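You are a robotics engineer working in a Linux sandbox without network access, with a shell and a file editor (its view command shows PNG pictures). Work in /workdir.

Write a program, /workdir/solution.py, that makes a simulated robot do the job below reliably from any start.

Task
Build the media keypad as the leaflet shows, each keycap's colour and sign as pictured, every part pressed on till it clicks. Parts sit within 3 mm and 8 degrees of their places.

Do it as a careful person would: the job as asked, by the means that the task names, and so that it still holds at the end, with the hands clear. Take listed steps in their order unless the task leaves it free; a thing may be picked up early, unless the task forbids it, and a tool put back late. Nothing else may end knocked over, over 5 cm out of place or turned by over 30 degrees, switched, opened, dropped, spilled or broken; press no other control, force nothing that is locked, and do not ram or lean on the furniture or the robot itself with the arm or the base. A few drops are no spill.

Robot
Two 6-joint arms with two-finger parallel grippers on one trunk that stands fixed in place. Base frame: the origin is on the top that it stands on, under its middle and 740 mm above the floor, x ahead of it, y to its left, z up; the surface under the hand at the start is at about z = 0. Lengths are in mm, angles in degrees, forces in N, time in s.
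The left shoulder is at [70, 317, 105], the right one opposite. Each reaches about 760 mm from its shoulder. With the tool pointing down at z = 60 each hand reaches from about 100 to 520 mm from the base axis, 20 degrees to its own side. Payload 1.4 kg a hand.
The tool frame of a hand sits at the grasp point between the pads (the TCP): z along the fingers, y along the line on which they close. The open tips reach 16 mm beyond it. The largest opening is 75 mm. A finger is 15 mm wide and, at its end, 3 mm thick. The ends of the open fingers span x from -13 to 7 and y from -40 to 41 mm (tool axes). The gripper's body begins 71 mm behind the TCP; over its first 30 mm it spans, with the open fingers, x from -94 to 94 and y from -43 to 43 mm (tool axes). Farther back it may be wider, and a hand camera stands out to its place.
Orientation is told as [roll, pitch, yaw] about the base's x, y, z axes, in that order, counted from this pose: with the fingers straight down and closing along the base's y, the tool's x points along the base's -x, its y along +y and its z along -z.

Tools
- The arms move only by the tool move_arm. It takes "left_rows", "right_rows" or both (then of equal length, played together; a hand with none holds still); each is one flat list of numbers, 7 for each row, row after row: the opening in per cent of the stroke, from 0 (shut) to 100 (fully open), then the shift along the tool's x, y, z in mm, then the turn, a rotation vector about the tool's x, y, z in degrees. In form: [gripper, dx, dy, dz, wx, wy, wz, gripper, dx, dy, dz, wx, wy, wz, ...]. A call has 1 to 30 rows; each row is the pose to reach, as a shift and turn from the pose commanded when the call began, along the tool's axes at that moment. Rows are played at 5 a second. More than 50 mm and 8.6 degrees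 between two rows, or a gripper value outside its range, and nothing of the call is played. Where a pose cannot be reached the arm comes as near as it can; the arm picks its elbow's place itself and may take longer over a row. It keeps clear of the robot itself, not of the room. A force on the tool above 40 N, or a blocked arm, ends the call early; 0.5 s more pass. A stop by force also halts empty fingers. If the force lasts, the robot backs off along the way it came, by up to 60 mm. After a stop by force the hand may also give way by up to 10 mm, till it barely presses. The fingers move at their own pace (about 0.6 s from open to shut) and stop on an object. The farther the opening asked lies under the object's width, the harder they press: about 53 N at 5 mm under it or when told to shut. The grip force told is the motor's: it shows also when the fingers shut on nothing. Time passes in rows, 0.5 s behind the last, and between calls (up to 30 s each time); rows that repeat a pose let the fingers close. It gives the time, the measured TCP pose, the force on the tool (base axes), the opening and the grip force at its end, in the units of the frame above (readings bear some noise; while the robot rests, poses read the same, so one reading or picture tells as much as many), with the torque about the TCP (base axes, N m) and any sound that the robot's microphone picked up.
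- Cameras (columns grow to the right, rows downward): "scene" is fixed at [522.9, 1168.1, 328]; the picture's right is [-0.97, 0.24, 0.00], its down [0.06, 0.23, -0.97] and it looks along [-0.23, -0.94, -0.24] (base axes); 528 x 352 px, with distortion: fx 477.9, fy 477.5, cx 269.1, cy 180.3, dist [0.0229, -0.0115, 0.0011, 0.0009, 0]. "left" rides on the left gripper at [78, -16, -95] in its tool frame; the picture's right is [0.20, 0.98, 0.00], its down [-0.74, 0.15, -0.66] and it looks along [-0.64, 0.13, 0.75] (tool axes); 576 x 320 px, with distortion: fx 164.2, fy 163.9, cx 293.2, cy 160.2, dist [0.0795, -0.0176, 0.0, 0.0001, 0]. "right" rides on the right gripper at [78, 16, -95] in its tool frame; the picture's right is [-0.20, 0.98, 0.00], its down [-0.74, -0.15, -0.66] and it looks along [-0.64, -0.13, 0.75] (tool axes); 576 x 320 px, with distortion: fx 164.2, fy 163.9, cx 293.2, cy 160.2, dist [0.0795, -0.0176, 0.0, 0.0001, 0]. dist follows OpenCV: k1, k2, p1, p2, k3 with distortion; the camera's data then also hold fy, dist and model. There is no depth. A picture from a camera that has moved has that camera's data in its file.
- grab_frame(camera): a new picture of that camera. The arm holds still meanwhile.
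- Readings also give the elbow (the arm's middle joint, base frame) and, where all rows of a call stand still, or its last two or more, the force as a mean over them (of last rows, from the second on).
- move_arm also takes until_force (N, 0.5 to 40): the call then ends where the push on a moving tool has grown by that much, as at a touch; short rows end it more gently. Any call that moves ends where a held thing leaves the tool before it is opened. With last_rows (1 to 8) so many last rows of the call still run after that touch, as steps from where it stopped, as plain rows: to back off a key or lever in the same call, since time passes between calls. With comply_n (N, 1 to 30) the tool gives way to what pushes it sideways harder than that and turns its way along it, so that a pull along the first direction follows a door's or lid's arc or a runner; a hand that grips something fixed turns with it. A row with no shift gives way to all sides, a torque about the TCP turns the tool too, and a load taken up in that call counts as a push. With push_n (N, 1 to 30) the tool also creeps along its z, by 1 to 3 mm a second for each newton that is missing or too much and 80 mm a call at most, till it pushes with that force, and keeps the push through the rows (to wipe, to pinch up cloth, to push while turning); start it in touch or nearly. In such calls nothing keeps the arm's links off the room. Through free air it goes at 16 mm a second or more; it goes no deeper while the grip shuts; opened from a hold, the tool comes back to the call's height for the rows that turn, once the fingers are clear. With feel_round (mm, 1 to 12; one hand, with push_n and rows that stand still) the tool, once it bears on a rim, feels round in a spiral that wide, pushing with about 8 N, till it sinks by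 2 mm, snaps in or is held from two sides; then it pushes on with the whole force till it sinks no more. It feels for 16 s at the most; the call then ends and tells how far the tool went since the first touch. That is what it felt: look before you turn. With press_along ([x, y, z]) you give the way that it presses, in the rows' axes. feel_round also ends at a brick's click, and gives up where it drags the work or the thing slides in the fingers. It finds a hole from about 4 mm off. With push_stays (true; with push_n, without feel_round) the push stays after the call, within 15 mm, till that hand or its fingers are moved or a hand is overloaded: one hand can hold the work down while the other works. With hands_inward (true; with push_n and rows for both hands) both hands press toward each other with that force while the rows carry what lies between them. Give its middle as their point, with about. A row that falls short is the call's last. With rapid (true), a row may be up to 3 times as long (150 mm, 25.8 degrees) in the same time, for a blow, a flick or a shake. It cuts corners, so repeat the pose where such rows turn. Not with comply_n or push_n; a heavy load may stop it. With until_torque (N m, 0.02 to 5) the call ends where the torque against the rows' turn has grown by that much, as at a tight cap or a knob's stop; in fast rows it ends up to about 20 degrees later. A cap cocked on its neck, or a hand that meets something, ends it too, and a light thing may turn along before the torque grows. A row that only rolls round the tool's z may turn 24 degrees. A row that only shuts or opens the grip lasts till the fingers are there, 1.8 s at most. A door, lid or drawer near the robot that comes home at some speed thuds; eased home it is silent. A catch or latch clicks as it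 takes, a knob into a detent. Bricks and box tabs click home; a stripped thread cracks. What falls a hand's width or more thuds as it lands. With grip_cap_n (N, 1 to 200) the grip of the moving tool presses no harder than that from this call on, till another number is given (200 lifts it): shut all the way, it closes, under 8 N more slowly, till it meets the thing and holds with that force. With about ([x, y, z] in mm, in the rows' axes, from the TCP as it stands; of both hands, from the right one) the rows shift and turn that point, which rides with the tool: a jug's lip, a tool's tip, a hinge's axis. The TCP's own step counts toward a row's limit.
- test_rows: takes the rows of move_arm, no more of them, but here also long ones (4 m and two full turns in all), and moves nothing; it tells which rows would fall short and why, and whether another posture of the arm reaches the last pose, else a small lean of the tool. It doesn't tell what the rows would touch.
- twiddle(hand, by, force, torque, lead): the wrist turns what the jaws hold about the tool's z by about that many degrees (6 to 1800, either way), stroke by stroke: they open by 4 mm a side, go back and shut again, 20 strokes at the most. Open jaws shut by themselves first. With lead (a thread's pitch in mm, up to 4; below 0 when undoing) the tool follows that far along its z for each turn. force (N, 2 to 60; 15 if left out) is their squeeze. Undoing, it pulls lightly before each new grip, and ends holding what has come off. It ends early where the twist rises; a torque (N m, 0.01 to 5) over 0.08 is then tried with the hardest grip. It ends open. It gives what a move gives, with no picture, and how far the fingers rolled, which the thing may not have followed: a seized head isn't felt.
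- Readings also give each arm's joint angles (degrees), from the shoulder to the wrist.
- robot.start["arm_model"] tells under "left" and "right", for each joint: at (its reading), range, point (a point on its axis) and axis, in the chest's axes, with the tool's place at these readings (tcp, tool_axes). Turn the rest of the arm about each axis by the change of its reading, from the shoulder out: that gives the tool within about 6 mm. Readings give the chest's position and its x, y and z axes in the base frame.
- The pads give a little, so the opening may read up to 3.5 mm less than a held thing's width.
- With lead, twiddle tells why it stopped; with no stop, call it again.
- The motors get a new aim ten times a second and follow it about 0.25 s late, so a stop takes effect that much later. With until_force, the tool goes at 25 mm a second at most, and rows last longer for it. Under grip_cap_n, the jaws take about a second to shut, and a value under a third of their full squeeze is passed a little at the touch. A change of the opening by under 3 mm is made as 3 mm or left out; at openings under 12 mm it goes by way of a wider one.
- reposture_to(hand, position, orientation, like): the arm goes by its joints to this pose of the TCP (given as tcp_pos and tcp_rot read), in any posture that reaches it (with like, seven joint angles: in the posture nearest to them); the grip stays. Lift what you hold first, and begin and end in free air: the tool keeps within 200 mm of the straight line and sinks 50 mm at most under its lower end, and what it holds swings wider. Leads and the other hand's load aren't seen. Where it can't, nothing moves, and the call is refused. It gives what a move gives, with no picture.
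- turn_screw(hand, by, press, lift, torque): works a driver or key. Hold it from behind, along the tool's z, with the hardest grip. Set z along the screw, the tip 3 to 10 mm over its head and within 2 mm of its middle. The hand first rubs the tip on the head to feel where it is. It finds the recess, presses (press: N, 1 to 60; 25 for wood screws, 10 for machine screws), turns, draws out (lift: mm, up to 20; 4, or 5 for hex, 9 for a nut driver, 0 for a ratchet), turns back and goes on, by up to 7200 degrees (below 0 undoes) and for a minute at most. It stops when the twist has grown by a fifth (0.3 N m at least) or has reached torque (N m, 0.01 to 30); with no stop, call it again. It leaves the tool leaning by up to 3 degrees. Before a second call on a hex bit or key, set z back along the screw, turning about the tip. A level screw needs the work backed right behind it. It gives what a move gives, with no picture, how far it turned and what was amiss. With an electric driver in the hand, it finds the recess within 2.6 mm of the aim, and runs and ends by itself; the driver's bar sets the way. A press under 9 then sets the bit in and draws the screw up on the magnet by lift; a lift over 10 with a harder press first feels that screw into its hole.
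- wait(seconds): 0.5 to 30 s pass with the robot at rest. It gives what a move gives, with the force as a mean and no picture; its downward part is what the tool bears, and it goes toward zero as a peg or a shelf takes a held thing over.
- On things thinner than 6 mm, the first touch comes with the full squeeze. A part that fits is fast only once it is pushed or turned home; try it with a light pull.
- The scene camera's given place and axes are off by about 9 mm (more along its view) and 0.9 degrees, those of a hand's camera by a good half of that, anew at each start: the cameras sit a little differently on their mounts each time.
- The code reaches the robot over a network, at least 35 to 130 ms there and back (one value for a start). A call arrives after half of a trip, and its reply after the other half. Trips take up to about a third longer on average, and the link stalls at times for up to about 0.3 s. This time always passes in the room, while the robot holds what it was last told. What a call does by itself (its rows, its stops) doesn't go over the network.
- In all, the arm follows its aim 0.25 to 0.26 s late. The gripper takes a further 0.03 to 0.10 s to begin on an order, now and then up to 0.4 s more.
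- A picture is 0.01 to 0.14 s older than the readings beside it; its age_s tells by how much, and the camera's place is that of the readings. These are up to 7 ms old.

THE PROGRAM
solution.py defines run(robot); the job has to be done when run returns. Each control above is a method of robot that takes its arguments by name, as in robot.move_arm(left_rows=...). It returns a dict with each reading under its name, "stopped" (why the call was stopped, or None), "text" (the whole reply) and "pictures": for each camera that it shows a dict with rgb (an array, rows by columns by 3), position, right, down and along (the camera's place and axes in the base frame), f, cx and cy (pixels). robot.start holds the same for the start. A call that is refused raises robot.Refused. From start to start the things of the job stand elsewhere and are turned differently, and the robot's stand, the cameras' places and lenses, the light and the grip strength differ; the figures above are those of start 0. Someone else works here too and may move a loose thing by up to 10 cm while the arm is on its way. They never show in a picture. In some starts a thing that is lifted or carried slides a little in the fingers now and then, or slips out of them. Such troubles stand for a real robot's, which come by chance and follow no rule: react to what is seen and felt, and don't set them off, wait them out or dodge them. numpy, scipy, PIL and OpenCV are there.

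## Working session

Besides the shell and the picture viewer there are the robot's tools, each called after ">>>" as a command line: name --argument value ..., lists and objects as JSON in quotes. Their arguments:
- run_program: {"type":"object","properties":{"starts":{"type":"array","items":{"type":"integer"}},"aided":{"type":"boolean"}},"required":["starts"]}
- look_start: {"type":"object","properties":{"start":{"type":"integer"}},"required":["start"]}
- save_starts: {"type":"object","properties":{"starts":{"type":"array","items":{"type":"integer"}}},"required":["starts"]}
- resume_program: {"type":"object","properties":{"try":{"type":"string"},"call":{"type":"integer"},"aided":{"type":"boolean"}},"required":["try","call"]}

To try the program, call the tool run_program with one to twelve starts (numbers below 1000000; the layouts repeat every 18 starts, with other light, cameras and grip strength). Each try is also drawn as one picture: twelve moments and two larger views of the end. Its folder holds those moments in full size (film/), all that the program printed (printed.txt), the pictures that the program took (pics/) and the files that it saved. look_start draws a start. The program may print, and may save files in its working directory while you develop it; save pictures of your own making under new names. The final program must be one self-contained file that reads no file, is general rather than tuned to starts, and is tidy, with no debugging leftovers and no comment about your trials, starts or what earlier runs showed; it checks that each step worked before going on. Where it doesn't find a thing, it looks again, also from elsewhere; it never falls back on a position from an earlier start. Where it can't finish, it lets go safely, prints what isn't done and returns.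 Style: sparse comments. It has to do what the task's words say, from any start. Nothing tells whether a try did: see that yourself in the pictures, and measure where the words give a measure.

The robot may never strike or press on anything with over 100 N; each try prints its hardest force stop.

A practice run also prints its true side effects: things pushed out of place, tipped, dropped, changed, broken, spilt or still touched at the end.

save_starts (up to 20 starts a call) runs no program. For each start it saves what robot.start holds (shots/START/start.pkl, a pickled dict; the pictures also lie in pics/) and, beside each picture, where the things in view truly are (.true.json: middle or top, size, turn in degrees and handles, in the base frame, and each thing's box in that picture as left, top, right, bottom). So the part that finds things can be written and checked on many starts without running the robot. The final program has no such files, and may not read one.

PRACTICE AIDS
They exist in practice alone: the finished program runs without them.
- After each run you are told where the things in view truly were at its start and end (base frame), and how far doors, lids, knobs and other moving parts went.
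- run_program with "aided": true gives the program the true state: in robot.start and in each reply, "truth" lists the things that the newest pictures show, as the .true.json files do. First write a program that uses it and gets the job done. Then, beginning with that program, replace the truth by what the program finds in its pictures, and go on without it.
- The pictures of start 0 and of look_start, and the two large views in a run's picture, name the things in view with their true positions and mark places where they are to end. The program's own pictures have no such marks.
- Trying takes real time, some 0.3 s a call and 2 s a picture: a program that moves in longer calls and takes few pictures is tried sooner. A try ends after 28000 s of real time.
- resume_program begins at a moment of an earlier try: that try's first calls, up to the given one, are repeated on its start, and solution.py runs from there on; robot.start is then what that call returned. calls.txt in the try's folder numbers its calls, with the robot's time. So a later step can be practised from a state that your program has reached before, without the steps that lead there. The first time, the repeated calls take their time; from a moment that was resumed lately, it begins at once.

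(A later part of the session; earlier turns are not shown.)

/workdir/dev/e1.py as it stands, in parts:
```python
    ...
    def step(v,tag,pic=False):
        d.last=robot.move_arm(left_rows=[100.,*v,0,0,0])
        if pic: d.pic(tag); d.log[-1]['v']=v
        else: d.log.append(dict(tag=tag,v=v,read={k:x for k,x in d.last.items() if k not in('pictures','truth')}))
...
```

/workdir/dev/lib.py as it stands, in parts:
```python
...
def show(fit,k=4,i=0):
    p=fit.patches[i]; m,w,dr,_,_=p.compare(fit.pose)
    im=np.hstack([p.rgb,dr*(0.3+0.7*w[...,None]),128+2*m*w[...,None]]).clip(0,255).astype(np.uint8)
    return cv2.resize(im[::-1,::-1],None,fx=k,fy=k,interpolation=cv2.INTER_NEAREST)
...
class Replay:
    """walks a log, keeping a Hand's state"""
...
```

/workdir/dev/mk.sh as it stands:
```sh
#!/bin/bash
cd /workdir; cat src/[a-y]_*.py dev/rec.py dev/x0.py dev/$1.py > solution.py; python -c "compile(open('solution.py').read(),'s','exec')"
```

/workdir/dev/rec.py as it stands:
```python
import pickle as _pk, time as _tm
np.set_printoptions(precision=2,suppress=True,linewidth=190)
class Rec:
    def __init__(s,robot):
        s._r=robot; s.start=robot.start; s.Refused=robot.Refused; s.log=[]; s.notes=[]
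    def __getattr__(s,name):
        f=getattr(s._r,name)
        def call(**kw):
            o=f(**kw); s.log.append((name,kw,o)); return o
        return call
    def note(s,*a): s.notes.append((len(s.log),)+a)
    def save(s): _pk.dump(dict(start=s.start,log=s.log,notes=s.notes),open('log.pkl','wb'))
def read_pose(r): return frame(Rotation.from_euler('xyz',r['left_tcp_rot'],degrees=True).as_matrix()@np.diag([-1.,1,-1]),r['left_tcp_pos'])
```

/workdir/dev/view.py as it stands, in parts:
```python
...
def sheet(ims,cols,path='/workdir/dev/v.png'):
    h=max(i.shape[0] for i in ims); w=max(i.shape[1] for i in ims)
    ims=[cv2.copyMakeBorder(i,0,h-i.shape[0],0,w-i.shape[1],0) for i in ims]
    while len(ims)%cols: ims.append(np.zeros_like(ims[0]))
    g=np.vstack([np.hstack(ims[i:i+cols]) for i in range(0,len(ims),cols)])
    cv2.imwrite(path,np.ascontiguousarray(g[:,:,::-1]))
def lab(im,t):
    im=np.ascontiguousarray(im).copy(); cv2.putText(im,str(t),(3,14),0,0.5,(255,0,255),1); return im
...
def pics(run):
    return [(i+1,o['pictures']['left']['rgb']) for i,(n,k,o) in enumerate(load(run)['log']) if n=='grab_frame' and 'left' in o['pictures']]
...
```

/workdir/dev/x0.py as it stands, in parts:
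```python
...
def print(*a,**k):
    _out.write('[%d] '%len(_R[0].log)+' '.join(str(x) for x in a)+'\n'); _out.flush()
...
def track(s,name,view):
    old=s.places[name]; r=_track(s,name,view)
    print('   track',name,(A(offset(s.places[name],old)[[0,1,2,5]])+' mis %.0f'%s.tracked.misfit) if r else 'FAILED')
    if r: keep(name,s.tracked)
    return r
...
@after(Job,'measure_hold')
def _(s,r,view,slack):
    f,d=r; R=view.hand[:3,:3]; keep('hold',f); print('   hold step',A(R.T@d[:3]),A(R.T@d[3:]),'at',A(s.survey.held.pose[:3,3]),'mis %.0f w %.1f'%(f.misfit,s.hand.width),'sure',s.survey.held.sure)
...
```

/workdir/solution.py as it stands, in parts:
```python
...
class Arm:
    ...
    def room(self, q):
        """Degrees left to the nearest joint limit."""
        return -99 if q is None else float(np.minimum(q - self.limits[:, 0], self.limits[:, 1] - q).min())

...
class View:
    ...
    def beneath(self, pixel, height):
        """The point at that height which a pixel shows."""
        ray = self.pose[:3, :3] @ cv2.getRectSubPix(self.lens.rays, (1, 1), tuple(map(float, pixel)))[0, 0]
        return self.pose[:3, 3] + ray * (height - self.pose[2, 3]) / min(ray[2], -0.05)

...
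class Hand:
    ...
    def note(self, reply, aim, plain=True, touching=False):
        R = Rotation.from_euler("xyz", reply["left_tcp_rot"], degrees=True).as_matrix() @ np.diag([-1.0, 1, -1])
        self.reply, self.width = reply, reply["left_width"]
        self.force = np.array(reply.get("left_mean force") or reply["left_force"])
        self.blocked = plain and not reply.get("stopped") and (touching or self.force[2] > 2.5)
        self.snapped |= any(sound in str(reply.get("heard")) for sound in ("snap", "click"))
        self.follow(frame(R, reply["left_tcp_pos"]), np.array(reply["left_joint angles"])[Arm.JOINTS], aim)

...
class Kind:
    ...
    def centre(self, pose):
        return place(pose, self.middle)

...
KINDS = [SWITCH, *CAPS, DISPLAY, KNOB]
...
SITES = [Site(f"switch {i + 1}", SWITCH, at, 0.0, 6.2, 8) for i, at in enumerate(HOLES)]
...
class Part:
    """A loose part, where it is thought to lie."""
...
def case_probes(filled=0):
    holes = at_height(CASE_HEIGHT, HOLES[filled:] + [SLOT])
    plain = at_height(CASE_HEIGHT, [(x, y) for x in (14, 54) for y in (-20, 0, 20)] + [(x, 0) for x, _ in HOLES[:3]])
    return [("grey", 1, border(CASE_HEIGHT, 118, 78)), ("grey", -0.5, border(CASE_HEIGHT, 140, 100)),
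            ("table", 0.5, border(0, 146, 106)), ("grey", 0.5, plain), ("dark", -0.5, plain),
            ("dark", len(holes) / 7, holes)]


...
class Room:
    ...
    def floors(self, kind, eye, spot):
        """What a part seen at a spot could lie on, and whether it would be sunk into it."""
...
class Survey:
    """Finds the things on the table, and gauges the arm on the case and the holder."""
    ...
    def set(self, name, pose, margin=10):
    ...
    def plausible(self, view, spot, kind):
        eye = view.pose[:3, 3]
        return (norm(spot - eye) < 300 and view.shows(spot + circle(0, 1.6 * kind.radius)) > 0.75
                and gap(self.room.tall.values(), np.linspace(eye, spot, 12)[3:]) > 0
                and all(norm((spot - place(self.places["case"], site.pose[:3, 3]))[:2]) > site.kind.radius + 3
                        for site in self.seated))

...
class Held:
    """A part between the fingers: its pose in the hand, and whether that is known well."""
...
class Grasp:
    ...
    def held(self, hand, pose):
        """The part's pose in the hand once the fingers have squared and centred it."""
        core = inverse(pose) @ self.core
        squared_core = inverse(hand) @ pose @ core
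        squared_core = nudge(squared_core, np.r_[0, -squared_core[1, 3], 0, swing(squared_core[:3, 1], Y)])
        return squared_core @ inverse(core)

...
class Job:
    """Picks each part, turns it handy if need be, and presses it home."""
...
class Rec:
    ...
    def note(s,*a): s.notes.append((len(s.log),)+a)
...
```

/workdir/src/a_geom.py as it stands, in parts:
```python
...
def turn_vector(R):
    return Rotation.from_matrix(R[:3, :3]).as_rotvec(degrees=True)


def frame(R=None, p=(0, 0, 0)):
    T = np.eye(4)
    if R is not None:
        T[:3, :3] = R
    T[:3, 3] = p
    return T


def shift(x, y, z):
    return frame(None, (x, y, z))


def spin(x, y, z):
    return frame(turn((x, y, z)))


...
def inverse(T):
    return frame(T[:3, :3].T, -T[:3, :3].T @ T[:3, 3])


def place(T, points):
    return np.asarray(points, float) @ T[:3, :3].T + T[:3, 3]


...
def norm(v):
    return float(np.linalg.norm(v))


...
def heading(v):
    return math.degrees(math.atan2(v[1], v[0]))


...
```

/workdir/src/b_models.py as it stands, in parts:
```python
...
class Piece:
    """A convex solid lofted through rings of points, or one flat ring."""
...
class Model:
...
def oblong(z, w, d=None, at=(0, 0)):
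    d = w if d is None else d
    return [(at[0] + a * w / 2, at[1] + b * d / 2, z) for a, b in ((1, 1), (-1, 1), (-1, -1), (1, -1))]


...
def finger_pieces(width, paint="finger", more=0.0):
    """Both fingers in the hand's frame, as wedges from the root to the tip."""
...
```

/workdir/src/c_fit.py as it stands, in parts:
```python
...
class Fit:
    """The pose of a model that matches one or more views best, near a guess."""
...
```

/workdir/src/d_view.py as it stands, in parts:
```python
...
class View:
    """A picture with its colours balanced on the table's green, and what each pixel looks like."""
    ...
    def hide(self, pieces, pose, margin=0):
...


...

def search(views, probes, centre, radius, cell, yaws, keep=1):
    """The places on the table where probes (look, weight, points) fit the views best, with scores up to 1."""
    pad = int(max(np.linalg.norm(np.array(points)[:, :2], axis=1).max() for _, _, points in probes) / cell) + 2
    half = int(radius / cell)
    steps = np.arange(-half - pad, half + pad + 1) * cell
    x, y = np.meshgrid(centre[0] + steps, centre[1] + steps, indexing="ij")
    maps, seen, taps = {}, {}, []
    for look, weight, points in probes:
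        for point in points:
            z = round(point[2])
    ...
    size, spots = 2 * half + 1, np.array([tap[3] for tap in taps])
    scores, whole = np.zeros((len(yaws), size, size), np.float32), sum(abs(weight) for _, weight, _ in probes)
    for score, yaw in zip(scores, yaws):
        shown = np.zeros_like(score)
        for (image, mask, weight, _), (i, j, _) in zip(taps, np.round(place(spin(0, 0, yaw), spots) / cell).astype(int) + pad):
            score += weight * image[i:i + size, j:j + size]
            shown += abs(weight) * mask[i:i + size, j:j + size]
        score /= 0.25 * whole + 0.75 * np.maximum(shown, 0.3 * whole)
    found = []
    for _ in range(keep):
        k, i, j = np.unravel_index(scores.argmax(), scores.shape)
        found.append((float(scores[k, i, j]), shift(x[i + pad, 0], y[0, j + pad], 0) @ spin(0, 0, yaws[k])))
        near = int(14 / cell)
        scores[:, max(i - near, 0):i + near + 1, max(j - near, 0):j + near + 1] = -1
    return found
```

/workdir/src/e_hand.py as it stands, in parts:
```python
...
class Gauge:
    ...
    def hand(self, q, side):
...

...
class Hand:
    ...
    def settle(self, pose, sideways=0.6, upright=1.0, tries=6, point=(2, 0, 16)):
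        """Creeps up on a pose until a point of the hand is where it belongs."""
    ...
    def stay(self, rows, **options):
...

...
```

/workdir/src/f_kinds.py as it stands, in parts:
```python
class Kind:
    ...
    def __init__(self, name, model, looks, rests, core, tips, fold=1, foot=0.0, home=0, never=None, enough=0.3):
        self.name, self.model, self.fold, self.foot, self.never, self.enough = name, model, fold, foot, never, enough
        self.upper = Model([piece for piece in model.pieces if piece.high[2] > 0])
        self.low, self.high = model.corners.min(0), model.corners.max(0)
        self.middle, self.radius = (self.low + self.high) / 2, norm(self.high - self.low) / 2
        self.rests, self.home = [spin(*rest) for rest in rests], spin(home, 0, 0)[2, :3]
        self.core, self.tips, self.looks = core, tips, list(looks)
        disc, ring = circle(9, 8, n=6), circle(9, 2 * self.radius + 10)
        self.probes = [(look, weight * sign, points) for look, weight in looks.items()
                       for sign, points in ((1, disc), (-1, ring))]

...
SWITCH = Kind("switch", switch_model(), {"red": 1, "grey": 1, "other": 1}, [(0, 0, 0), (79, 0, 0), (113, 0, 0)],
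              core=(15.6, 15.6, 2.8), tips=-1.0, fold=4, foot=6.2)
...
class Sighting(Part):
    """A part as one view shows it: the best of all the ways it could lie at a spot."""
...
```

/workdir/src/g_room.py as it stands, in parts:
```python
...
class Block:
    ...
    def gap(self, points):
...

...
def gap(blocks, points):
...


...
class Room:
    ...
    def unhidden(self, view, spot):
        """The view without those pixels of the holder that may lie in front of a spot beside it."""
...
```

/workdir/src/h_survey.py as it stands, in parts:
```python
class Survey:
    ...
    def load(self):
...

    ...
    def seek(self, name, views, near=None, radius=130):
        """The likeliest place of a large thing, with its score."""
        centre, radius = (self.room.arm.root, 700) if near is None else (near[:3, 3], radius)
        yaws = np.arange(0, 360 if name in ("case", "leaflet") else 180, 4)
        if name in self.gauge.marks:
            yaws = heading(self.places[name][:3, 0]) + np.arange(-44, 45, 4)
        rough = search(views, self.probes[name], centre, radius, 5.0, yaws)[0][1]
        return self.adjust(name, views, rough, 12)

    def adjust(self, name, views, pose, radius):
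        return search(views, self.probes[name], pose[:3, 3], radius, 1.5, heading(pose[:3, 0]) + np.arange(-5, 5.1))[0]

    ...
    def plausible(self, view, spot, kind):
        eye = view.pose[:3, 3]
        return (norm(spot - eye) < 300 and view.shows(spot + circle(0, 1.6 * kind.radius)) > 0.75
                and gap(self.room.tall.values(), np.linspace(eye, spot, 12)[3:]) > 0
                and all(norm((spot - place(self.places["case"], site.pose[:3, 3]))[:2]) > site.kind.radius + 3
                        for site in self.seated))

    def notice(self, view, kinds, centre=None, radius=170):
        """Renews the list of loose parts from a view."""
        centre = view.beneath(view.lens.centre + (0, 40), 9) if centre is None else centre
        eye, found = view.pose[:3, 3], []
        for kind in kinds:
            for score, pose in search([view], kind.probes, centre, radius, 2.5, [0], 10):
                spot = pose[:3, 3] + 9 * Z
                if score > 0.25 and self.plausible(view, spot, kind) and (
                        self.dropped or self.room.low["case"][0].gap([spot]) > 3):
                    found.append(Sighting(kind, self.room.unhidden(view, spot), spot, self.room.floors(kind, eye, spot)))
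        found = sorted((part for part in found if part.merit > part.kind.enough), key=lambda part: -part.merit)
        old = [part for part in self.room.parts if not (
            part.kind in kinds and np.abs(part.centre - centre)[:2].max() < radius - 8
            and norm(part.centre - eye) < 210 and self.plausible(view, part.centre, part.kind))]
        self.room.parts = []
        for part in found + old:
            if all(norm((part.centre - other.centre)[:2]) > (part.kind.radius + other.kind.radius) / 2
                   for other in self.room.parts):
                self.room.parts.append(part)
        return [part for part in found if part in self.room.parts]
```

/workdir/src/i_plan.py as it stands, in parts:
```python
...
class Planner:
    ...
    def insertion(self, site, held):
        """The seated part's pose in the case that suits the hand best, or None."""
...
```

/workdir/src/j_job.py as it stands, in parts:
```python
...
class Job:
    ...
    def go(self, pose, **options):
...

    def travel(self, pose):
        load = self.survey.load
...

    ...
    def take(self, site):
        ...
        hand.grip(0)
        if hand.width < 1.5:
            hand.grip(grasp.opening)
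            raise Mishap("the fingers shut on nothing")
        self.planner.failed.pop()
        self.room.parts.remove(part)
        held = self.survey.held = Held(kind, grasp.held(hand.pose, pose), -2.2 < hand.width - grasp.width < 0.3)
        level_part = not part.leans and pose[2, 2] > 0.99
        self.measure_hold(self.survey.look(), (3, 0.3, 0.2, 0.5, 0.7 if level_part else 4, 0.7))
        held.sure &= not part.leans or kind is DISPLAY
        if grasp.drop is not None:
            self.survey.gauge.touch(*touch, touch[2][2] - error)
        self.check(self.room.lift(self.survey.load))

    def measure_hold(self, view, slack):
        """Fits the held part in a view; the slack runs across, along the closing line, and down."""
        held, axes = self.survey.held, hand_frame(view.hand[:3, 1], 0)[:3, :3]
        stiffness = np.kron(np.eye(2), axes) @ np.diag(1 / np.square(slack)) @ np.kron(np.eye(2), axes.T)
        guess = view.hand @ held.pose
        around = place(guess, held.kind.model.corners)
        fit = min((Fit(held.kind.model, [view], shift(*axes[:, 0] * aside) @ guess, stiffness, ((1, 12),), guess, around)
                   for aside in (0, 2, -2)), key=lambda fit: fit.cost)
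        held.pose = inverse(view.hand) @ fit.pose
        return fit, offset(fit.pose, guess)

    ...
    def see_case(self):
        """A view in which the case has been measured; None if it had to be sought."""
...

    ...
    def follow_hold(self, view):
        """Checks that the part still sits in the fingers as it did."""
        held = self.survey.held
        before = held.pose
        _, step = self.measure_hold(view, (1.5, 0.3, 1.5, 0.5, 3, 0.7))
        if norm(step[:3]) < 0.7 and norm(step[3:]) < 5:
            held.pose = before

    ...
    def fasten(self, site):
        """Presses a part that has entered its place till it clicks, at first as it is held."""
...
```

```bash
cd /workdir/dev; cat > fits.py <<'E'
import sys; import view as V, cv2, numpy as np
D=V.load(sys.argv[1]); tag=sys.argv[2]; a,b=int(sys.argv[3]),int(sys.argv[4]); k=int(sys.argv[5]) if len(sys.argv)>5 else 3
N=[n for n in D['notes'] if n[1]=='fit' and n[2]==tag and a<=n[0]<=b]
ims=[V.lab(cv2.resize(n[3],None,fx=k,fy=k,interpolation=cv2.INTER_NEAREST),n[0]) for n in N]
V.sheet(ims,max(1,1600//max(i.shape[1] for i in ims)))
E
python fits.py 018_start12 hold 40 180 4
```

```text
(no output)
```

View /workdir/dev/v.png

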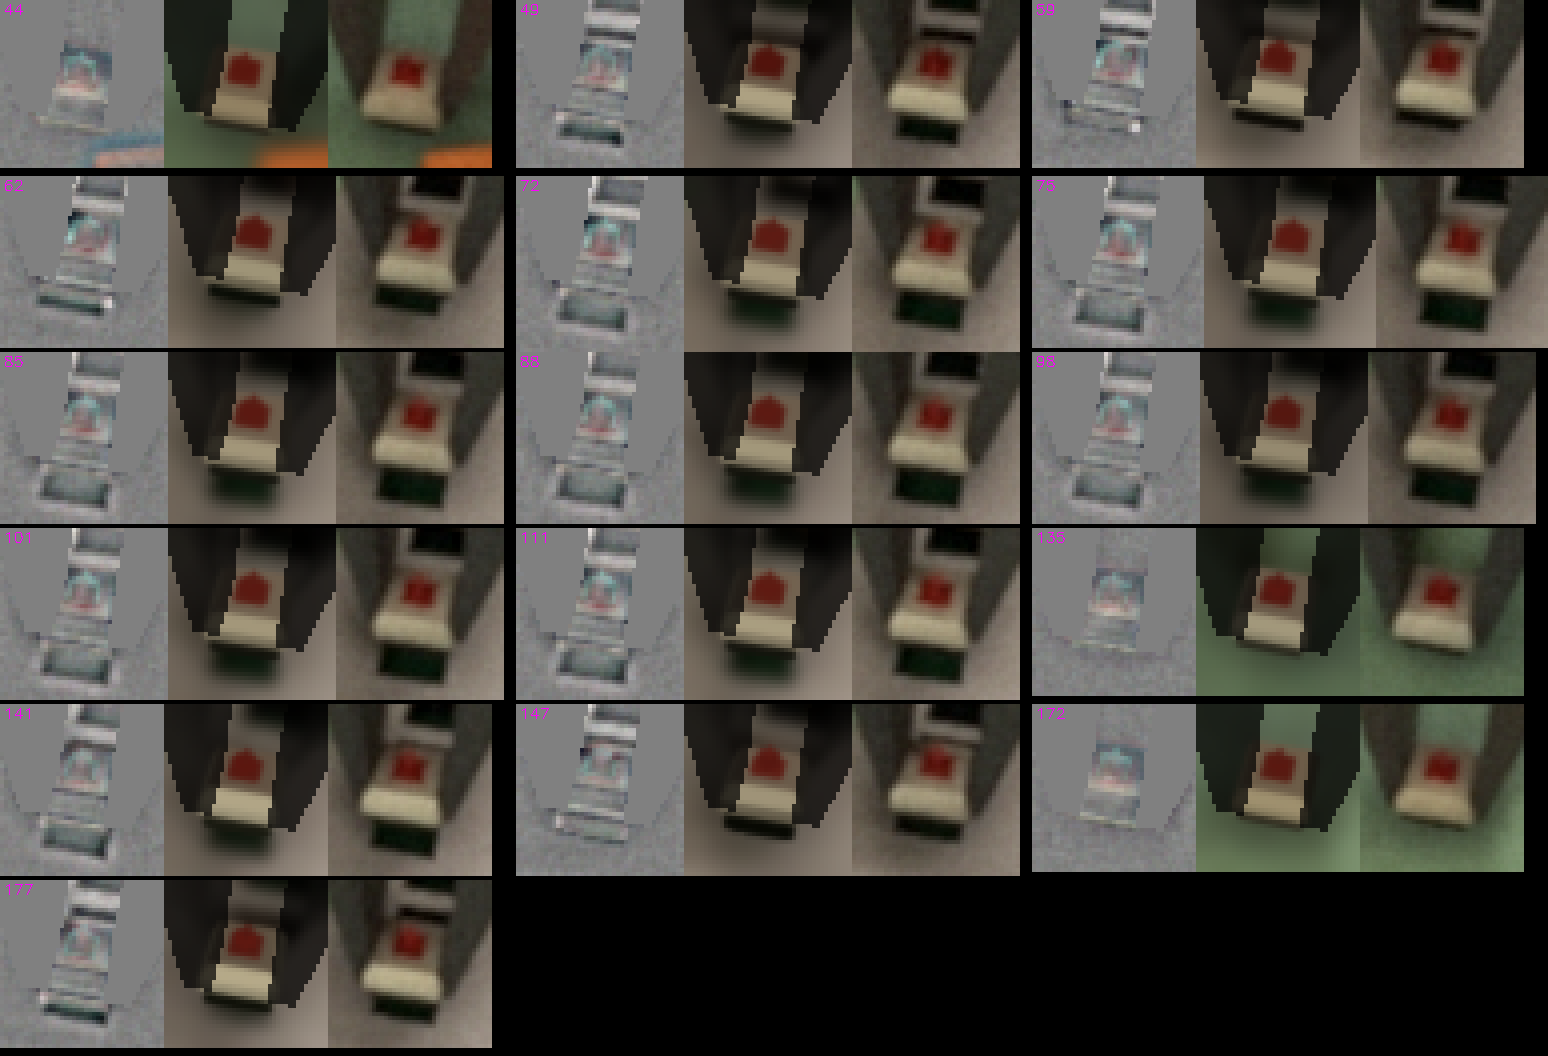

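```bash
cd /workdir/dev; cat >> lib.py <<'E'
class Halt(BaseException): pass
def rerun(run,upto):
    """runs the try's own program against its log, up to a call; gives its namespace and job"""
    D=V.load(run); ns={}; cwd=os.getcwd(); os.makedirs('/tmp/rr',exist_ok=True); os.chdir('/tmp/rr')
    exec(open(f'/workdir/runs/{run}/solution.py').read(),ns)
    class Fake:
        start=D['start']; Refused=Exception; i=0
        def __getattr__(s,name):
            def call(**k):
                if Fake.i>=upto: raise Halt
                Fake.i+=1; assert D['log'][Fake.i-1][0]==name,(Fake.i,name); return D['log'][Fake.i-1][2]
            return call
    try: ns['run'](Fake())
    except Halt: pass
    os.chdir(cwd); return ns,ns['_R'][0].job
def state(run,call,D=None):
    """the job as it stood at a picture, with today's code"""
    R=Replay.__new__(Replay); R.D=D or V.load(run); R.start=R.D['start']; J=Job(R); S=J.survey
    st=[n[2] for n in R.D['notes'] if n[1]=='state' and n[0]==call][0]; h=S.hand
    h.gauge.state,h.gauge.spread,h.gauge.marks=st['gauge']; h.mount=st['mount']; h.q,h.side,h.width=st['q'],st['side'],st['width']; h.balance=st['balance']
    S.seated=SITES[:0]+[s for s in SITES if s.name in st['seated']]; S.probes['case']=case_probes(min(len(S.seated),6)); S.green=st.get('green',S.green)
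    for n,p in st['places'].items(): S.set(n,p)
    K={k.name:k for k in KINDS}
    S.room.parts=[Part(K[n],p) for n,p in st['parts']]
    if st['held']: S.held=Held(K[st['held'][0]],st['held'][1])
    R.i=call-1; v=S.look(); v.truth=R.D['log'][call-1][2].get('truth',[]); return J,v
E
cat >> x0.py <<'E'
_look=Survey.look
def look(s):
    h=s.hand; bal=h.balance; v=_look(s)
    _R[0].note('state',dict(gauge=(h.gauge.state.copy(),h.gauge.spread.copy(),dict(h.gauge.marks)),mount=h.mount,q=h.q,side=h.side,width=h.width,balance=bal,
        seated=[x.name for x in s.seated],places=dict(s.places),parts=[(p.kind.name,p.pose) for p in s.room.parts],held=s.held and (s.held.kind.name,s.held.pose)))
    return v
Survey.look=look
E
cat > t30.py <<'E'
from lib import *
ns,J=rerun('018_start0',16)
S=J.survey; v=S.views[-1]
print([(p.kind.name,p.centre.round(),round(float(p.merit),2)) for p in S.room.parts])
K=ns['KNOB']
for sc,pose in ns['search']([v],K.probes,v.beneath(v.lens.centre+(0,40),9),170,2.5,[0],5):
    spot=pose[:3,3]+9*Z; p=ns['Sighting'](K,v,spot,S.room.floors(K,v.pose[:3,3],spot)); print(round(sc,2),spot,S.plausible(v,spot,K),p.merit,p.floor)
P=V.pics('018_start0')
V.sheet([V.lab(im[::-1,::-1],c) for c,im in P if c==16 or 181<c<200][:6],2)
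E
python t30.py
```

```text
[('switch', array([525., 595.,   8.]), 0.61), ('switch', array([490., 566.,   8.]), 0.55), ('white keycap', array([614., 439.,   5.]), 0.64), ('white keycap', array([580., 354.,   5.]), 0.63)]
0.5 [325.37  30.52   9.  ] False 0.0 (0, False)
0.5 [287.87  65.52   9.  ] False -1.873545529518273e-16 (0, False)
0.45 [302.87  50.52   9.  ] False 0.0 (0, False)
0.44 [240.37 -54.48   9.  ] False -1.1544460836990393e-16 (0, False)
0.44 [300.37 -21.98   9.  ] False 1.130299133870472e-17 (0, False)
```

View /workdir/dev/v.png

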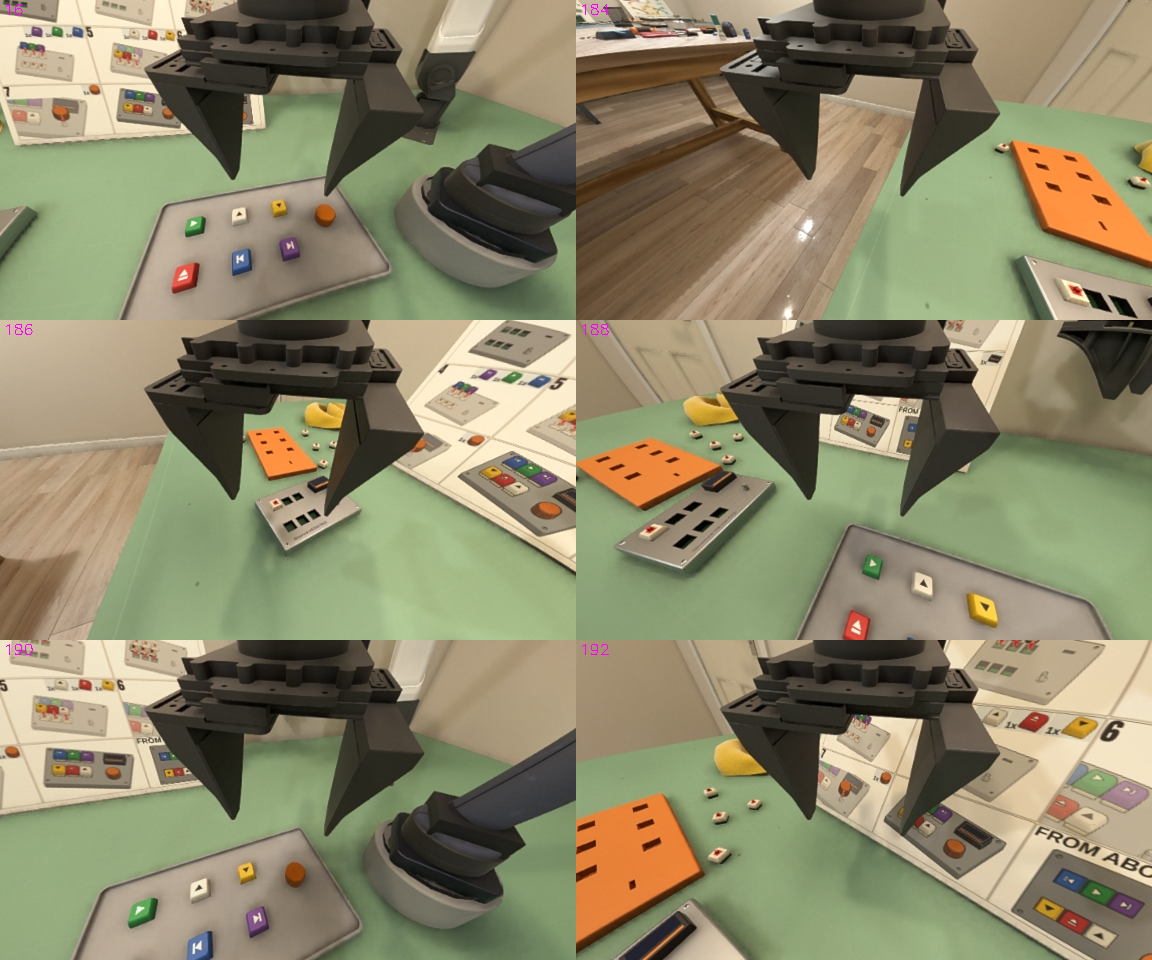

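```bash
cd /workdir; python - <<'E'
import re
def sub(f,a,b,n=1):
    s=open(f).read(); assert a in s,(f,a); open(f,'w').write(s.replace(a,b) if n==0 else s.replace(a,b,n))
sub('src/d_view.py','def search(views, probes, centre, radius, cell, yaws, keep=1):\n    """The places on the table where probes (look, weight, points) fit the views best, with scores up to 1."""',
 'def search(views, probes, centre, radius, cell, yaws):\n    """The places on the table where probes (look, weight, points) fit the views, best first, with scores up to 1."""')
sub('src/d_view.py','''    found = []
    for _ in range(keep):
        k, i, j = np.unravel_index(scores.argmax(), scores.shape)
        found.append((float(scores[k, i, j]), shift(x[i + pad, 0], y[0, j + pad], 0) @ spin(0, 0, yaws[k])))
        near = int(14 / cell)
        scores[:, max(i - near, 0):i + near + 1, max(j - near, 0):j + near + 1] = -1
    return found
''','''    near = int(14 / cell)
    while True:
        k, i, j = np.unravel_index(scores.argmax(), scores.shape)
        yield float(scores[k, i, j]), shift(x[i + pad, 0], y[0, j + pad], 0) @ spin(0, 0, yaws[k])
        scores[:, max(i - near, 0):i + near + 1, max(j - near, 0):j + near + 1] = -1
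''')
sub('src/h_survey.py','rough = search(views, self.probes[name], centre, radius, 5.0, yaws)[0][1]','_, rough = next(search(views, self.probes[name], centre, radius, 5.0, yaws))')
sub('src/h_survey.py','return search(views, self.probes[name], pose[:3, 3], radius, 1.5, heading(pose[:3, 0]) + np.arange(-5, 5.1))[0]',
 'yaws = heading(pose[:3, 0]) + np.arange(-5, 5.1)\n        return next(search(views, self.probes[name], pose[:3, 3], radius, 1.5, yaws))')
sub('src/h_survey.py','''        centre = view.beneath(view.lens.centre + (0, 40), 9) if centre is None else centre''','''        centre = view.beneath(view.lens.centre - (0, 40), 9) if centre is None else centre''')
sub('src/h_survey.py','''            for score, pose in search([view], kind.probes, centre, radius, 2.5, [0], 10):
                spot = pose[:3, 3] + 9 * Z
                if score > 0.25 and self.plausible(view, spot, kind) and (
                        self.dropped or self.room.low["case"][0].gap([spot]) > 3):
                    found.append(Sighting(kind, self.room.unhidden(view, spot), spot, self.room.floors(kind, eye, spot)))
''','''            hits = itertools.takewhile(lambda hit: hit[0] > 0.25, search([view], kind.probes, centre, radius, 2.5, [0]))
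            spots = (pose[:3, 3] + 9 * Z for _, pose in hits)
            for spot in itertools.islice((spot for spot in spots if self.plausible(view, spot, kind)), 10):
                found.append(Sighting(kind, self.room.unhidden(view, spot), spot, self.room.floors(kind, eye, spot)))
''')
sub('src/h_survey.py','''                and all(norm((spot''','''                and (self.dropped or self.room.low["case"][0].gap([spot]) > 3)
                and all(norm((spot''')
sub('src/f_kinds.py','''        self.low, self.high = model''','''        self.shown = Model(self.upper.pieces + [Piece([oblong(-foot - 3, *core[:2]), oblong(-1.5, *core[:2])], "mask")] * (foot > 0))
        self.low, self.high = model''')
E
cd dev; cat > t31.py <<'E'
from lib import *
ns,J=rerun('018_start12',44); S=J.survey; held=S.held; print(held.pose[:3,3])
D=V.load('018_start12'); ims=[]
import itertools
fit_calls=[n[0] for n in D['notes'] if n[1]=='fit' and n[2]=='hold']
h=S.hand
for c in [c for c in fit_calls if c<360]:
    v=View(D['log'][c-1][2]['pictures']['left'],h.lens,h.balance); v.hand=v.pose@inverse(h.mount); v.hide(finger_pieces(14.6,more=1.0),v.hand)
    out=[]
    for model in (SWITCH.model,SWITCH.shown):
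        P=frame(held.pose[:3,:3],(2.5,0,15)); P=spin(0,0,0)@frame(np.round(held.pose[:3,:3]),(2.5,0,15))
        guess=v.hand@P; axes=v.hand[:3,:3]; slack=(3,.3,.1,.3,.3,.5)
        st=np.kron(np.eye(2),axes)@np.diag(1/np.square(slack))@np.kron(np.eye(2),axes.T)
        f=min((Fit(model,[v],shift(*axes[:,0]*a)@guess,st,((1,12),),guess,place(guess,SWITCH.model.corners)) for a in (0,2,-2)),key=lambda f:f.cost)
        Q=inverse(v.hand)@f.pose; out.append('%s r%s mis %.0f'%(Q[:3,3],turn_vector(Q@inverse(P)),f.misfit))
    print(c,*out); ims.append(V.lab(show(f,4),c))
V.sheet(ims[:18],3)
E
python t31.py
```

```text
[ 3.58  0.26 14.67]
44 [ 3.25  0.31 14.97] r[ 0.08  0.36 -0.42] mis 19 [ 2.51  0.33 15.01] r[ 0.04  0.12 -0.01] mis 19
49 [ 3.29  0.38 15.  ] r[ 0.07  0.68 -0.13] mis 21 [ 3.    0.43 15.02] r[0.02 0.25 0.08] mis 25
59 [ 3.65  0.37 14.96] r[ 0.06  0.73 -0.22] mis 28 [ 2.74  0.54 15.  ] r[0.03 0.11 0.07] mis 32
62 [ 2.94  0.44 14.97] r[ 0.17  0.32 -0.69] mis 20 [ 2.66  0.5  14.99] r[ 0.07  0.01 -0.24] mis 22
72 [ 2.93  0.42 14.97] r[ 0.14  0.28 -0.6 ] mis 21 [ 2.59  0.46 14.98] r[ 0.07 -0.03 -0.2 ] mis 24
75 [ 3.01  0.39 14.97] r[ 0.12  0.33 -0.49] mis 18 [ 2.75  0.45 14.99] r[ 0.06  0.04 -0.15] mis 19
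85 [ 2.99  0.38 14.97] r[ 0.16  0.35 -0.61] mis 18 [ 2.73  0.42 14.99] r[ 0.07  0.03 -0.17] mis 19
88 [ 2.98  0.43 14.97] r[ 0.15  0.33 -0.54] mis 18 [ 2.72  0.48 14.99] r[ 0.07  0.01 -0.16] mis 19
98 [ 2.95  0.39 14.97] r[ 0.15  0.26 -0.62] mis 17 [ 2.74  0.42 14.99] r[ 0.07  0.02 -0.17] mis 18
101 [ 2.98  0.42 14.97] r[ 0.14  0.29 -0.51] mis 17 [ 2.82  0.45 14.99] r[ 0.08  0.02 -0.16] mis 19
111 [ 2.99  0.4  14.97] r[ 0.13  0.38 -0.48] mis 19 [ 2.8   0.42 14.99] r[ 0.07  0.04 -0.18] mis 20
135 [ 2.48  0.23 14.97] r[-0.03  0.62  0.03] mis 20 [ 1.89  0.2  15.01] r[0.01 0.2  0.  ] mis 19
141 [ 1.93  0.33 14.97] r[ 0.09  0.33 -0.2 ] mis 20 [ 1.69  0.34 14.99] r[ 0.09 -0.03 -0.21] mis 21
147 [ 1.7   0.41 14.99] r[ 0.09  0.24 -0.27] mis 24 [ 1.47  0.46 14.99] r[ 0.06 -0.   -0.11] mis 25
172 [ 2.15  0.09 14.97] r[-0.05  0.48  0.07] mis 17 [ 1.5   0.05 15.01] r[-0.03  0.1   0.1 ] mis 16
177 [ 2.25  0.25 14.99] r[ 0.07  0.76 -0.24] mis 21 [ 1.89  0.33 15.01] r[0.02 0.25 0.06] mis 23
187 [ 2.5   0.27 14.97] r[ 0.05  0.66 -0.18] mis 28 [ 1.61  0.51 15.  ] r[ 0.03  0.1  -0.03] mis 33
190 [ 2.2   0.28 14.98] r[ 0.11  0.58 -0.45] mis 21 [ 1.81  0.43 15.02] r[ 0.04  0.23 -0.13] mis 22
200 [ 2.15  0.31 14.99] r[ 0.07  0.52 -0.31] mis 20 [ 1.9   0.43 15.02] r[-0.    0.27  0.03] mis 21
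203 [ 2.11  0.31 14.99] r[ 0.11  0.5  -0.47] mis 20 [ 1.88  0.44 15.01] r[ 0.03  0.24 -0.07] mis 21
213 [ 2.22  0.27 14.98] r[ 0.1   0.61 -0.36] mis 21 [ 1.9   0.39 15.02] r[ 0.01  0.3  -0.01] mis 22
216 [ 2.16  0.27 14.98] r[ 0.12  0.61 -0.45] mis 22 [ 1.79  0.42 15.01] r[ 0.03  0.27 -0.04] mis 23
226 [ 2.1   0.25 14.95] r[ 0.14  0.5  -0.56] mis 19 [ 1.62  0.35 14.99] r[ 0.11  0.07 -0.36] mis 19
229 [ 1.62  0.36 14.97] r[ 0.1   0.13 -0.26] mis 19 [ 1.3   0.32 14.97] r[ 0.08 -0.1  -0.13] mis 19
239 [ 2.13  0.24 14.96] r[ 0.1   0.59 -0.44] mis 19 [ 1.53  0.3  14.98] r[ 0.08 -0.03 -0.2 ] mis 21
263 [ 0.7  -0.09 14.99] r[ 0.01  0.54 -0.11] mis 15 [ 0.32 -0.09 15.02] r[-0.03  0.15  0.16] mis 11
268 [ 0.51  0.18 14.96] r[-0.03  0.48  0.01] mis 23 [ 0.18  0.12 14.99] r[-0.02  0.01  0.01] mis 25
275 [-0.07  0.63 14.98] r[ 0.08  0.22 -0.17] mis 20 [-0.24  0.63 14.99] r[ 0.06 -0.   -0.06] mis 21
278 [ 1.17  0.24 14.98] r[ 0.04  0.53 -0.17] mis 28 [ 1.06  0.31 15.  ] r[ 0.01  0.25 -0.02] mis 31
288 [ 0.58  0.49 15.  ] r[ 0.05  0.62 -0.24] mis 21 [ 0.24  0.56 15.03] r[-0.06  0.35  0.19] mis 21
291 [ 0.39  0.39 14.98] r[ 0.03  0.49 -0.21] mis 18 [ 0.05  0.48 15.01] r[ 0.01  0.15 -0.01] mis 18
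301 [ 0.12  0.31 14.96] r[ 0.06  0.22 -0.1 ] mis 17 [-0.14  0.38 14.97] r[ 0.09 -0.13 -0.17] mis 17
304 [ 0.25  0.2  14.95] r[-0.01  0.37  0.02] mis 23 [-0.12  0.21 14.97] r[-0.01 -0.13  0.09] mis 23
314 [ 0.42  0.17 14.96] r[ 0.06  0.57 -0.31] mis 19 [ 0.01  0.17 14.98] r[ 0.   -0.04  0.01] mis 21
317 [ 0.51  0.21 14.96] r[ 0.05  0.66 -0.12] mis 17 [-0.05  0.24 14.99] r[ 0.05  0.03 -0.07] mis 16
327 [ 0.47  0.21 14.96] r[ 0.06  0.71 -0.17] mis 17 [-0.07  0.2  14.99] r[ 0.06  0.03 -0.12] mis 17
351 [ 3.31  0.1  14.97] r[-0.05  0.47  0.11] mis 20 [ 2.57  0.07 15.01] r[-0.05  0.12  0.23] mis 19
356 [ 3.3   0.27 14.99] r[0.01 0.65 0.05] mis 19 [ 3.05  0.32 15.02] r[-0.02  0.25  0.24] mis 19
```

```bash
cd /workdir; python - <<'E'
def sub(f,a,b,n=1):
    s=open(f).read(); assert a in s,(f,a); open(f,'w').write(s.replace(a,b) if n==0 else s.replace(a,b,n))
sub('src/j_job.py','''        self.measure_hold(self.survey.look(), (3, 0.3, 0.2, 0.5, 0.7 if level_part else 4, 0.7))''',
'''        model = kind.shown if level_part else kind.model
        self.measure_hold(self.survey.look(), model, (3, 0.3, 0.1, 0.3, 0.3 if level_part else 4, 0.7))''')
sub('src/j_job.py','def measure_hold(self, view, slack):','def measure_hold(self, view, model, slack):')
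sub('src/j_job.py','Fit(held.kind.model, [view], shift','Fit(model, [view], shift')
sub('src/j_job.py','''        _, step = self.measure_hold(view, (1.5, 0.3, 1.5, 0.5, 3, 0.7))
        if norm(step[:3]) < 0.7 and norm(step[3:]) < 5:''','''        _, step = self.measure_hold(view, held.kind.shown, (3, 0.2, 0.1, 0.3, 0.3, 0.5))
        if norm(step[:3]) < 0.7:''')
sub('dev/x0.py','def _(s,r,view,slack):','def _(s,r,view,model,slack):')
E
cat > dev/f3.py <<'E'
OFF={'switch 1':(3,0),'switch 2':(0,3),'blue keycap':(3.5,0),'green keycap':(-2,3),'display':(1,2.5),'knob':(2,2)}
def insert(self,site):
    held, hand, places = self.survey.held, self.hand, self.survey.places
    def goal(height,o=(0,0)): return places["case"] @ shift(*o,height) @ seat @ inverse(held.pose)
    seat = self.planner.insertion(site, held.pose) if held.sure else None
    if seat is None: return False
    self.travel(goal(0)); self.see_case()
    self.go(goal(site.clear + 2), rest=1); view=self.see_case(); self.follow_hold(view)
    o=OFF[site.name]
    for height in sorted({site.clear, site.entry + 1.8}, reverse=True):
        self.go(goal(height,o)); hand.settle(goal(height,o), 0.45, 1.0, 7)
    hand.snapped=False
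    self.go(goal(site.entry-4,o), stride=4, rest=1, touching=True)
    t=hand.reply['time']
    hand.stay(5,push_n=16,feel_round=5); print('TEXT',hand.reply['time']-t,[l for l in hand.reply['text'].split('\n') if not l.startswith(('left_','right_','chest','time'))])
    self.follow_hold(self.survey.look()); self.survey.track('case',self.survey.views[-1])
    self.fasten(site); return True
Job.insert=insert
def work(job):
    SITES[:]=[SITES[i] for i in (0,1,6,7,12,13)]; job.work()
E
dev/mk.sh f3
```

```text
(no output)
```

>>> run_program --starts '[12,3]' --aided true

```text
start 12: the program ran to its end; ended at 1113 s after 519 calls; force stops 0; side effects: none; picture: runs/019_start12/film.png
truly, at the start (base frame, mm): keypad case middle [390.0, 297.0, 14.0], turned -43.0 degrees; key switch middle [606.0, 482.0, 8.0], turned 6.0 degrees; key switch middle [568.0, 407.0, 8.0], turned -165.0 degrees; key switch middle [513.0, 398.0, 8.0], turned 64.0 degrees; key switch middle [402.0, 468.0, 8.0], turned -146.0 degrees; key switch middle [375.0, 443.0, 8.0], turned -155.0 degrees; key switch middle [516.0, 579.0, 8.0], turned 154.0 degrees; blue keycap middle [156.0, 198.0, 9.0], turned -133.0 degrees; green keycap middle [224.0, 201.0, 9.0], turned -133.0 degrees; red keycap middle [189.0, 233.0, 9.0], turned -133.0 degrees; white keycap middle [192.0, 165.0, 9.0], turned -133.0 degrees; display module middle [449.0, 500.0, 11.0], turned -11.0 degrees; keypad leaflet middle [455.0, 65.0, 133.0], turned -127.0 degrees; switch holder middle [495.0, 467.0, 6.0], turned -135.0 degrees; keycap tray middle [158.0, 164.0, 5.0], turned -133.0 degrees
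truly, at the end (base frame, mm): keypad case middle [396.0, 300.0, 14.0], turned -46.0 degrees; key switch middle [606.0, 482.0, 8.0], turned 6.0 degrees; key switch middle [425.0, 294.0, 25.0], turned -82.0 degrees; key switch middle [379.0, 345.0, 21.0], turned 44.0 degrees; key switch middle [394.0, 329.0, 19.0], turned 45.0 degrees; key switch middle [356.0, 319.0, 21.0], turned -173.0 degrees; key switch middle [373.0, 319.0, 25.0], turned 40.0 degrees; blue keycap middle [385.0, 336.0, 31.0], turned -36.0 degrees; green keycap middle [224.0, 201.0, 9.0], turned -133.0 degrees; purple keycap middle [124.0, 163.0, 9.0], turned -133.0 degrees; yellow keycap middle [159.0, 130.0, 9.0], turned -133.0 degrees; red keycap middle [189.0, 233.0, 9.0], turned -133.0 degrees; white keycap middle [192.0, 165.0, 9.0], turned -133.0 degrees; display module middle [449.0, 500.0, 11.0], turned -11.0 degrees; copper knob middle [108.0, 110.0, 12.0], turned -133.0 degrees; switch holder middle [495.0, 467.0, 6.0], turned -135.0 degrees

start 3: the program ran to its end; ended at 763 s after 335 calls; force stops 0; side effects: none; picture: runs/019_start3/film.png
truly, at the start (base frame, mm): keypad case middle [367.0, 286.0, 14.0], turned 161.0 degrees; key switch middle [589.0, 421.0, 8.0], turned 160.0 degrees; key switch middle [645.0, 431.0, 8.0], turned 26.0 degrees; key switch middle [604.0, 486.0, 8.0], turned 38.0 degrees; key switch middle [411.0, 482.0, 8.0], turned 132.0 degrees; key switch middle [458.0, 525.0, 8.0], turned 112.0 degrees; key switch middle [462.0, 468.0, 14.0], turned -135.0 degrees; blue keycap middle [126.0, 191.0, 9.0], turned -130.0 degrees; green keycap middle [193.0, 198.0, 9.0], turned -130.0 degrees; purple keycap middle [95.0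, 154.0, 9.0], turned -130.0 degrees; yellow keycap middle [132.0, 124.0, 9.0], turned -130.0 degrees; red keycap middle [156.0, 228.0, 9.0], turned -130.0 degrees; white keycap middle [163.0, 161.0, 9.0], turned -130.0 degrees; display module middle [533.0, 529.0, 14.0], turned 32.0 degrees; copper knob middle [82.0, 100.0, 12.0], turned -130.0 degrees; switch holder middle [495.0, 467.0, 6.0], turned -135.0 degrees
truly, at the end (base frame, mm): keypad case middle [365.0, 288.0, 14.0], turned 163.0 degrees; key switch middle [382.0, 264.0, 22.0], turned 162.0 degrees; key switch middle [645.0, 431.0, 8.0], turned 26.0 degrees; key switch middle [392.0, 284.0, 25.0], turned -44.0 degrees; key switch middle [358.0, 138.0, 8.0], turned -2.0 degrees; key switch middle [400.0, 257.0, 21.0], turned 161.0 degrees; key switch middle [496.0, 286.0, 8.0], turned -1.0 degrees; blue keycap middle [126.0, 191.0, 9.0], turned -130.0 degrees; green keycap middle [193.0, 198.0, 9.0], turned -130.0 degrees; purple keycap middle [95.0, 154.0, 9.0], turned -130.0 degrees; yellow keycap middle [132.0, 124.0, 9.0], turned -130.0 degrees; red keycap middle [156.0, 228.0, 9.0], turned -130.0 degrees; white keycap middle [163.0, 161.0, 9.0], turned -130.0 degrees; display module middle [533.0, 529.0, 14.0], turned 32.0 degrees; copper knob middle [82.0, 100.0, 12.0], turned -130.0 degrees; keypad leaflet middle [488.0, 116.0, 133.0], turned -136.0 degrees
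```

```bash
cd /workdir; cut -c1-330 runs/019_start12/out.txt | sed -n 9,75p
```

```text
[14] learn holder mis 5 surprise 2.7
[23] found tray [156 162 48]
[23] survey {'case': '[387 299 -41]', 'holder': '[493 469 -133]', 'tray': '[156 162 48]', 'leaflet': '[462 70 -125]'} [('kno', '[107 110]', np.float64(0.9)), ('pur', '[121 162]', np.float64(0.9)), ('yel', '[157 132]', np.float64(0.9)), ('blu', '[153 199]', np.float64(0.8)), ('whi', '[189 168]', np.float64(0.6)), ('red', '[185 23
[23] == switch 1 t 41 cpu 27
[30]    track holder [-1.7 3.1 0.0 -0.1] mis 6
[30]   examine [371.3 444.8 8.3] y26 t1 m0.70 fl(0, False) lean0 moved 3.7 key sw[375 443 8] y-155 t0;
[30]   grasp c1.9 p0 sk0 o22 cov38 drop 4.6 r345
[32]   feel 1.3 xy [-1.7 -0.9] F [0.5 0.5 2.1]
[36]    hold step [-2.0 -0.4 -0.0] [-0.1 0.0 0.2] at [1.4 -0.4 16.0] mis 21 w 14.6 sure True
[39]    track case [1.4 1.0 -0.6 0.0] mis 9
[41]    track case [0.2 -0.2 -0.5 -0.0] mis 9
[41]    hold step [0.5 0.5 -0.0] [0.1 0.2 0.3] at [1.8 0.1 16.0] mis 18 w 14.6 sure True
[47]     down part [3.5 0.4 6.3] t0 F [0.4 -0.8 4.9]
[48]     push 16 part [2.7 1.4 5.5] t2 F [-0.5 -0.7 8.8]
[48] TEXT 17.0 ["left joints allow a turn about the tool's z of: [70.0, -170.0]", 'the left tool went since the first touch: [0.0, 0.7, -0.2]']
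[49]    hold step [0.5 0.5 -0.0] [0.1 0.3 0.1] at [1.9 0.0 16.0] mis 15 w 14.6 sure True
[49]    track case [0.1 1.6 -0.7 0.1] mis 9
[59]     down tip [1.0 0.7 -0.1] F [1.0 -1.2 5.1]
[60]     push 20 tip [1.0 0.8 -1.4] F [1.7 -1.4 14.2]
[61]     push 30 tip [-0.0 0.3 -3.0] F [0.4 -2.6 24.7]
[62]     push 1 tip [0.7 1.2 -0.7] F [-1.3 -1.6 11.0]
[63] == switch 2 t 135 cpu 36
[67]    track holder [2.3 -1.5 0.0 0.4] mis 6
[67]   examine [399.6 469.5 8.2] y34 t1 m0.72 fl(0, False) lean0 moved 2.4 key sw[402 468 8] y-146 t0;
[67]   grasp c0.5 p0 sk0 o25 cov38 drop 4.2 r379
[73]   feel 1.2 xy [4.2 3.2] F [-1.0 0.0 0.3]
[80]    hold step [-0.8 -0.0 0.0] [0.0 0.1 -0.1] at [1.0 -0.1 15.5] mis 13 w 14.6 sure True
[83]    track case [0.2 -0.2 1.4 -1.3] mis 15
[85]    track case [0.2 -0.0 -0.7 0.0] mis 15
[85]    hold step [0.1 0.3 -0.0] [0.0 0.0 0.2] at [1.1 0.1 15.5] mis 24 w 14.6 sure True
[90]     down part [2.0 4.4 7.3] t0 F [1.9 0.3 5.0]
[91]     push 16 part [0.9 6.6 6.6] t1 F [-0.6 -0.7 8.9]
[91] TEXT 17.099999999999994 ["left joints allow a turn about the tool's z of: [70.0, -170.0]", 'the left tool went since the first touch: [0.1, 0.8, 0.1]']
[92]    hold step [0.3 0.3 -0.0] [-0.0 0.1 0.2] at [1.3 0.1 15.5] mis 14 w 14.6 sure True
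[92]    track case [-0.1 1.8 -0.6 0.2] mis 15
[99]     down tip [-0.4 -0.5 -2.1] F [0.1 0.3 1.1]
[100]     push 20 tip [-0.9 -0.3 -4.7] F [0.7 -0.6 13.0]
[101]     push 30 tip [-2.0 0.2 -6.9] F [-1.4 -1.6 23.9]
[102]     push 1 tip [-1.9 0.3 -4.6] F [-2.3 -0.7 10.8]
[102] switch 2: it did not go home; trying again
[106]   examine [509.3 403.5 8.1] y70 t1 m0.52 fl(0, False) lean0 moved 143.4 key sw[388 329 22] y45 t27;
[108] found holder [488 463 -133]
[108] switch 2: no way to grasp it; trying again
[111]    track holder [3.1 4.3 0.0 -0.0] mis 6
[111]   examine [566.2 409.4 8.5] y14 t2 m0.72 fl(0, False) lean0 moved 2.3 key sw[568 407 8] y-165 t0;
[111]   grasp c7.7 p21 sk0 o25 cov27 drop 2.9 r517
[118]   feel 1.7 xy [0.5 -0.6] F [0.4 0.3 0.7]
[125]    hold step [2.2 0.0 -0.8] [0.0 0.2 0.2] at [8.7 -0.3 13.8] mis 9 w 14.3 sure True
[126]   put down at [320 450] tilt hand 21 part 2
[130]   feel 1.5 xy [1.3 0.5] F [0.4 -0.6 7.5]
[136]   examine [323.3 451.9 8.2] y27 t1 m0.67 fl(0, False) lean0 moved 4.1 key sw[327 450 8] y-152 t0;
[136]   grasp c0.5 p0 sk0 o25 cov38 drop 4.2 r305
[141]   feel 0.5 xy [2.6 -0.0] F [0.2 0.2 1.5]
[147]    hold step [0.4 -0.6 0.0] [-0.2 0.1 1.0] at [0.5 -0.6 14.0] mis 17 w 14.6 sure True
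[150]    track case [-0.4 -1.5 0.8 -0.2] mis 16
[152]    track case [0.3 -0.2 0.0 0.0] mis 14
[152]    hold step [-0.2 0.5 -0.0] [0.1 -0.0 0.1] at [0.3 -0.2 14.0] mis 15 w 14.6 sure True
[161]     down part [-2.3 1.4 18.9] t1 F [-1.2 -1.0 9.4]
[162]     push 16 part [-3.4 1.1 18.9] t3 F [-0.4 -0.3 9.2]
[162] TEXT 16.80000000000001 ["left joints allow a turn about the tool's z of: [70.0, -170.0]", 'the left tool went since the first touch: [-0.8, -0.6, -0.2]']
[163]    hold step [-0.3 0.5 -0.0] [0.1 -0.1 -0.0] at [0.2 -0.1 14.0] mis 16 w 14.6 sure True
[163]    track case [-0.2 1.1 -0.6 0.2] mis 14
[173]     down tip [-1.8 -1.9 5.9] F [-1.0 -1.5 7.7]
[173] switch 2: it did not go home; trying again
[177]   examine [508.8 403.4 8.1] y59 t0 m0.56 fl(0, False) lean0 moved 143.6 key sw[387 328 20] y47 t0;
[180]    track holder [-0.1 1.7 0.0 -0.1] mis 6
[180]   examine [506.6 402.5 13.7] y66 t1 m0.67 fl(12.0, True) lean0 moved 6.1 key sw[513 398 8] y64 t0;
```

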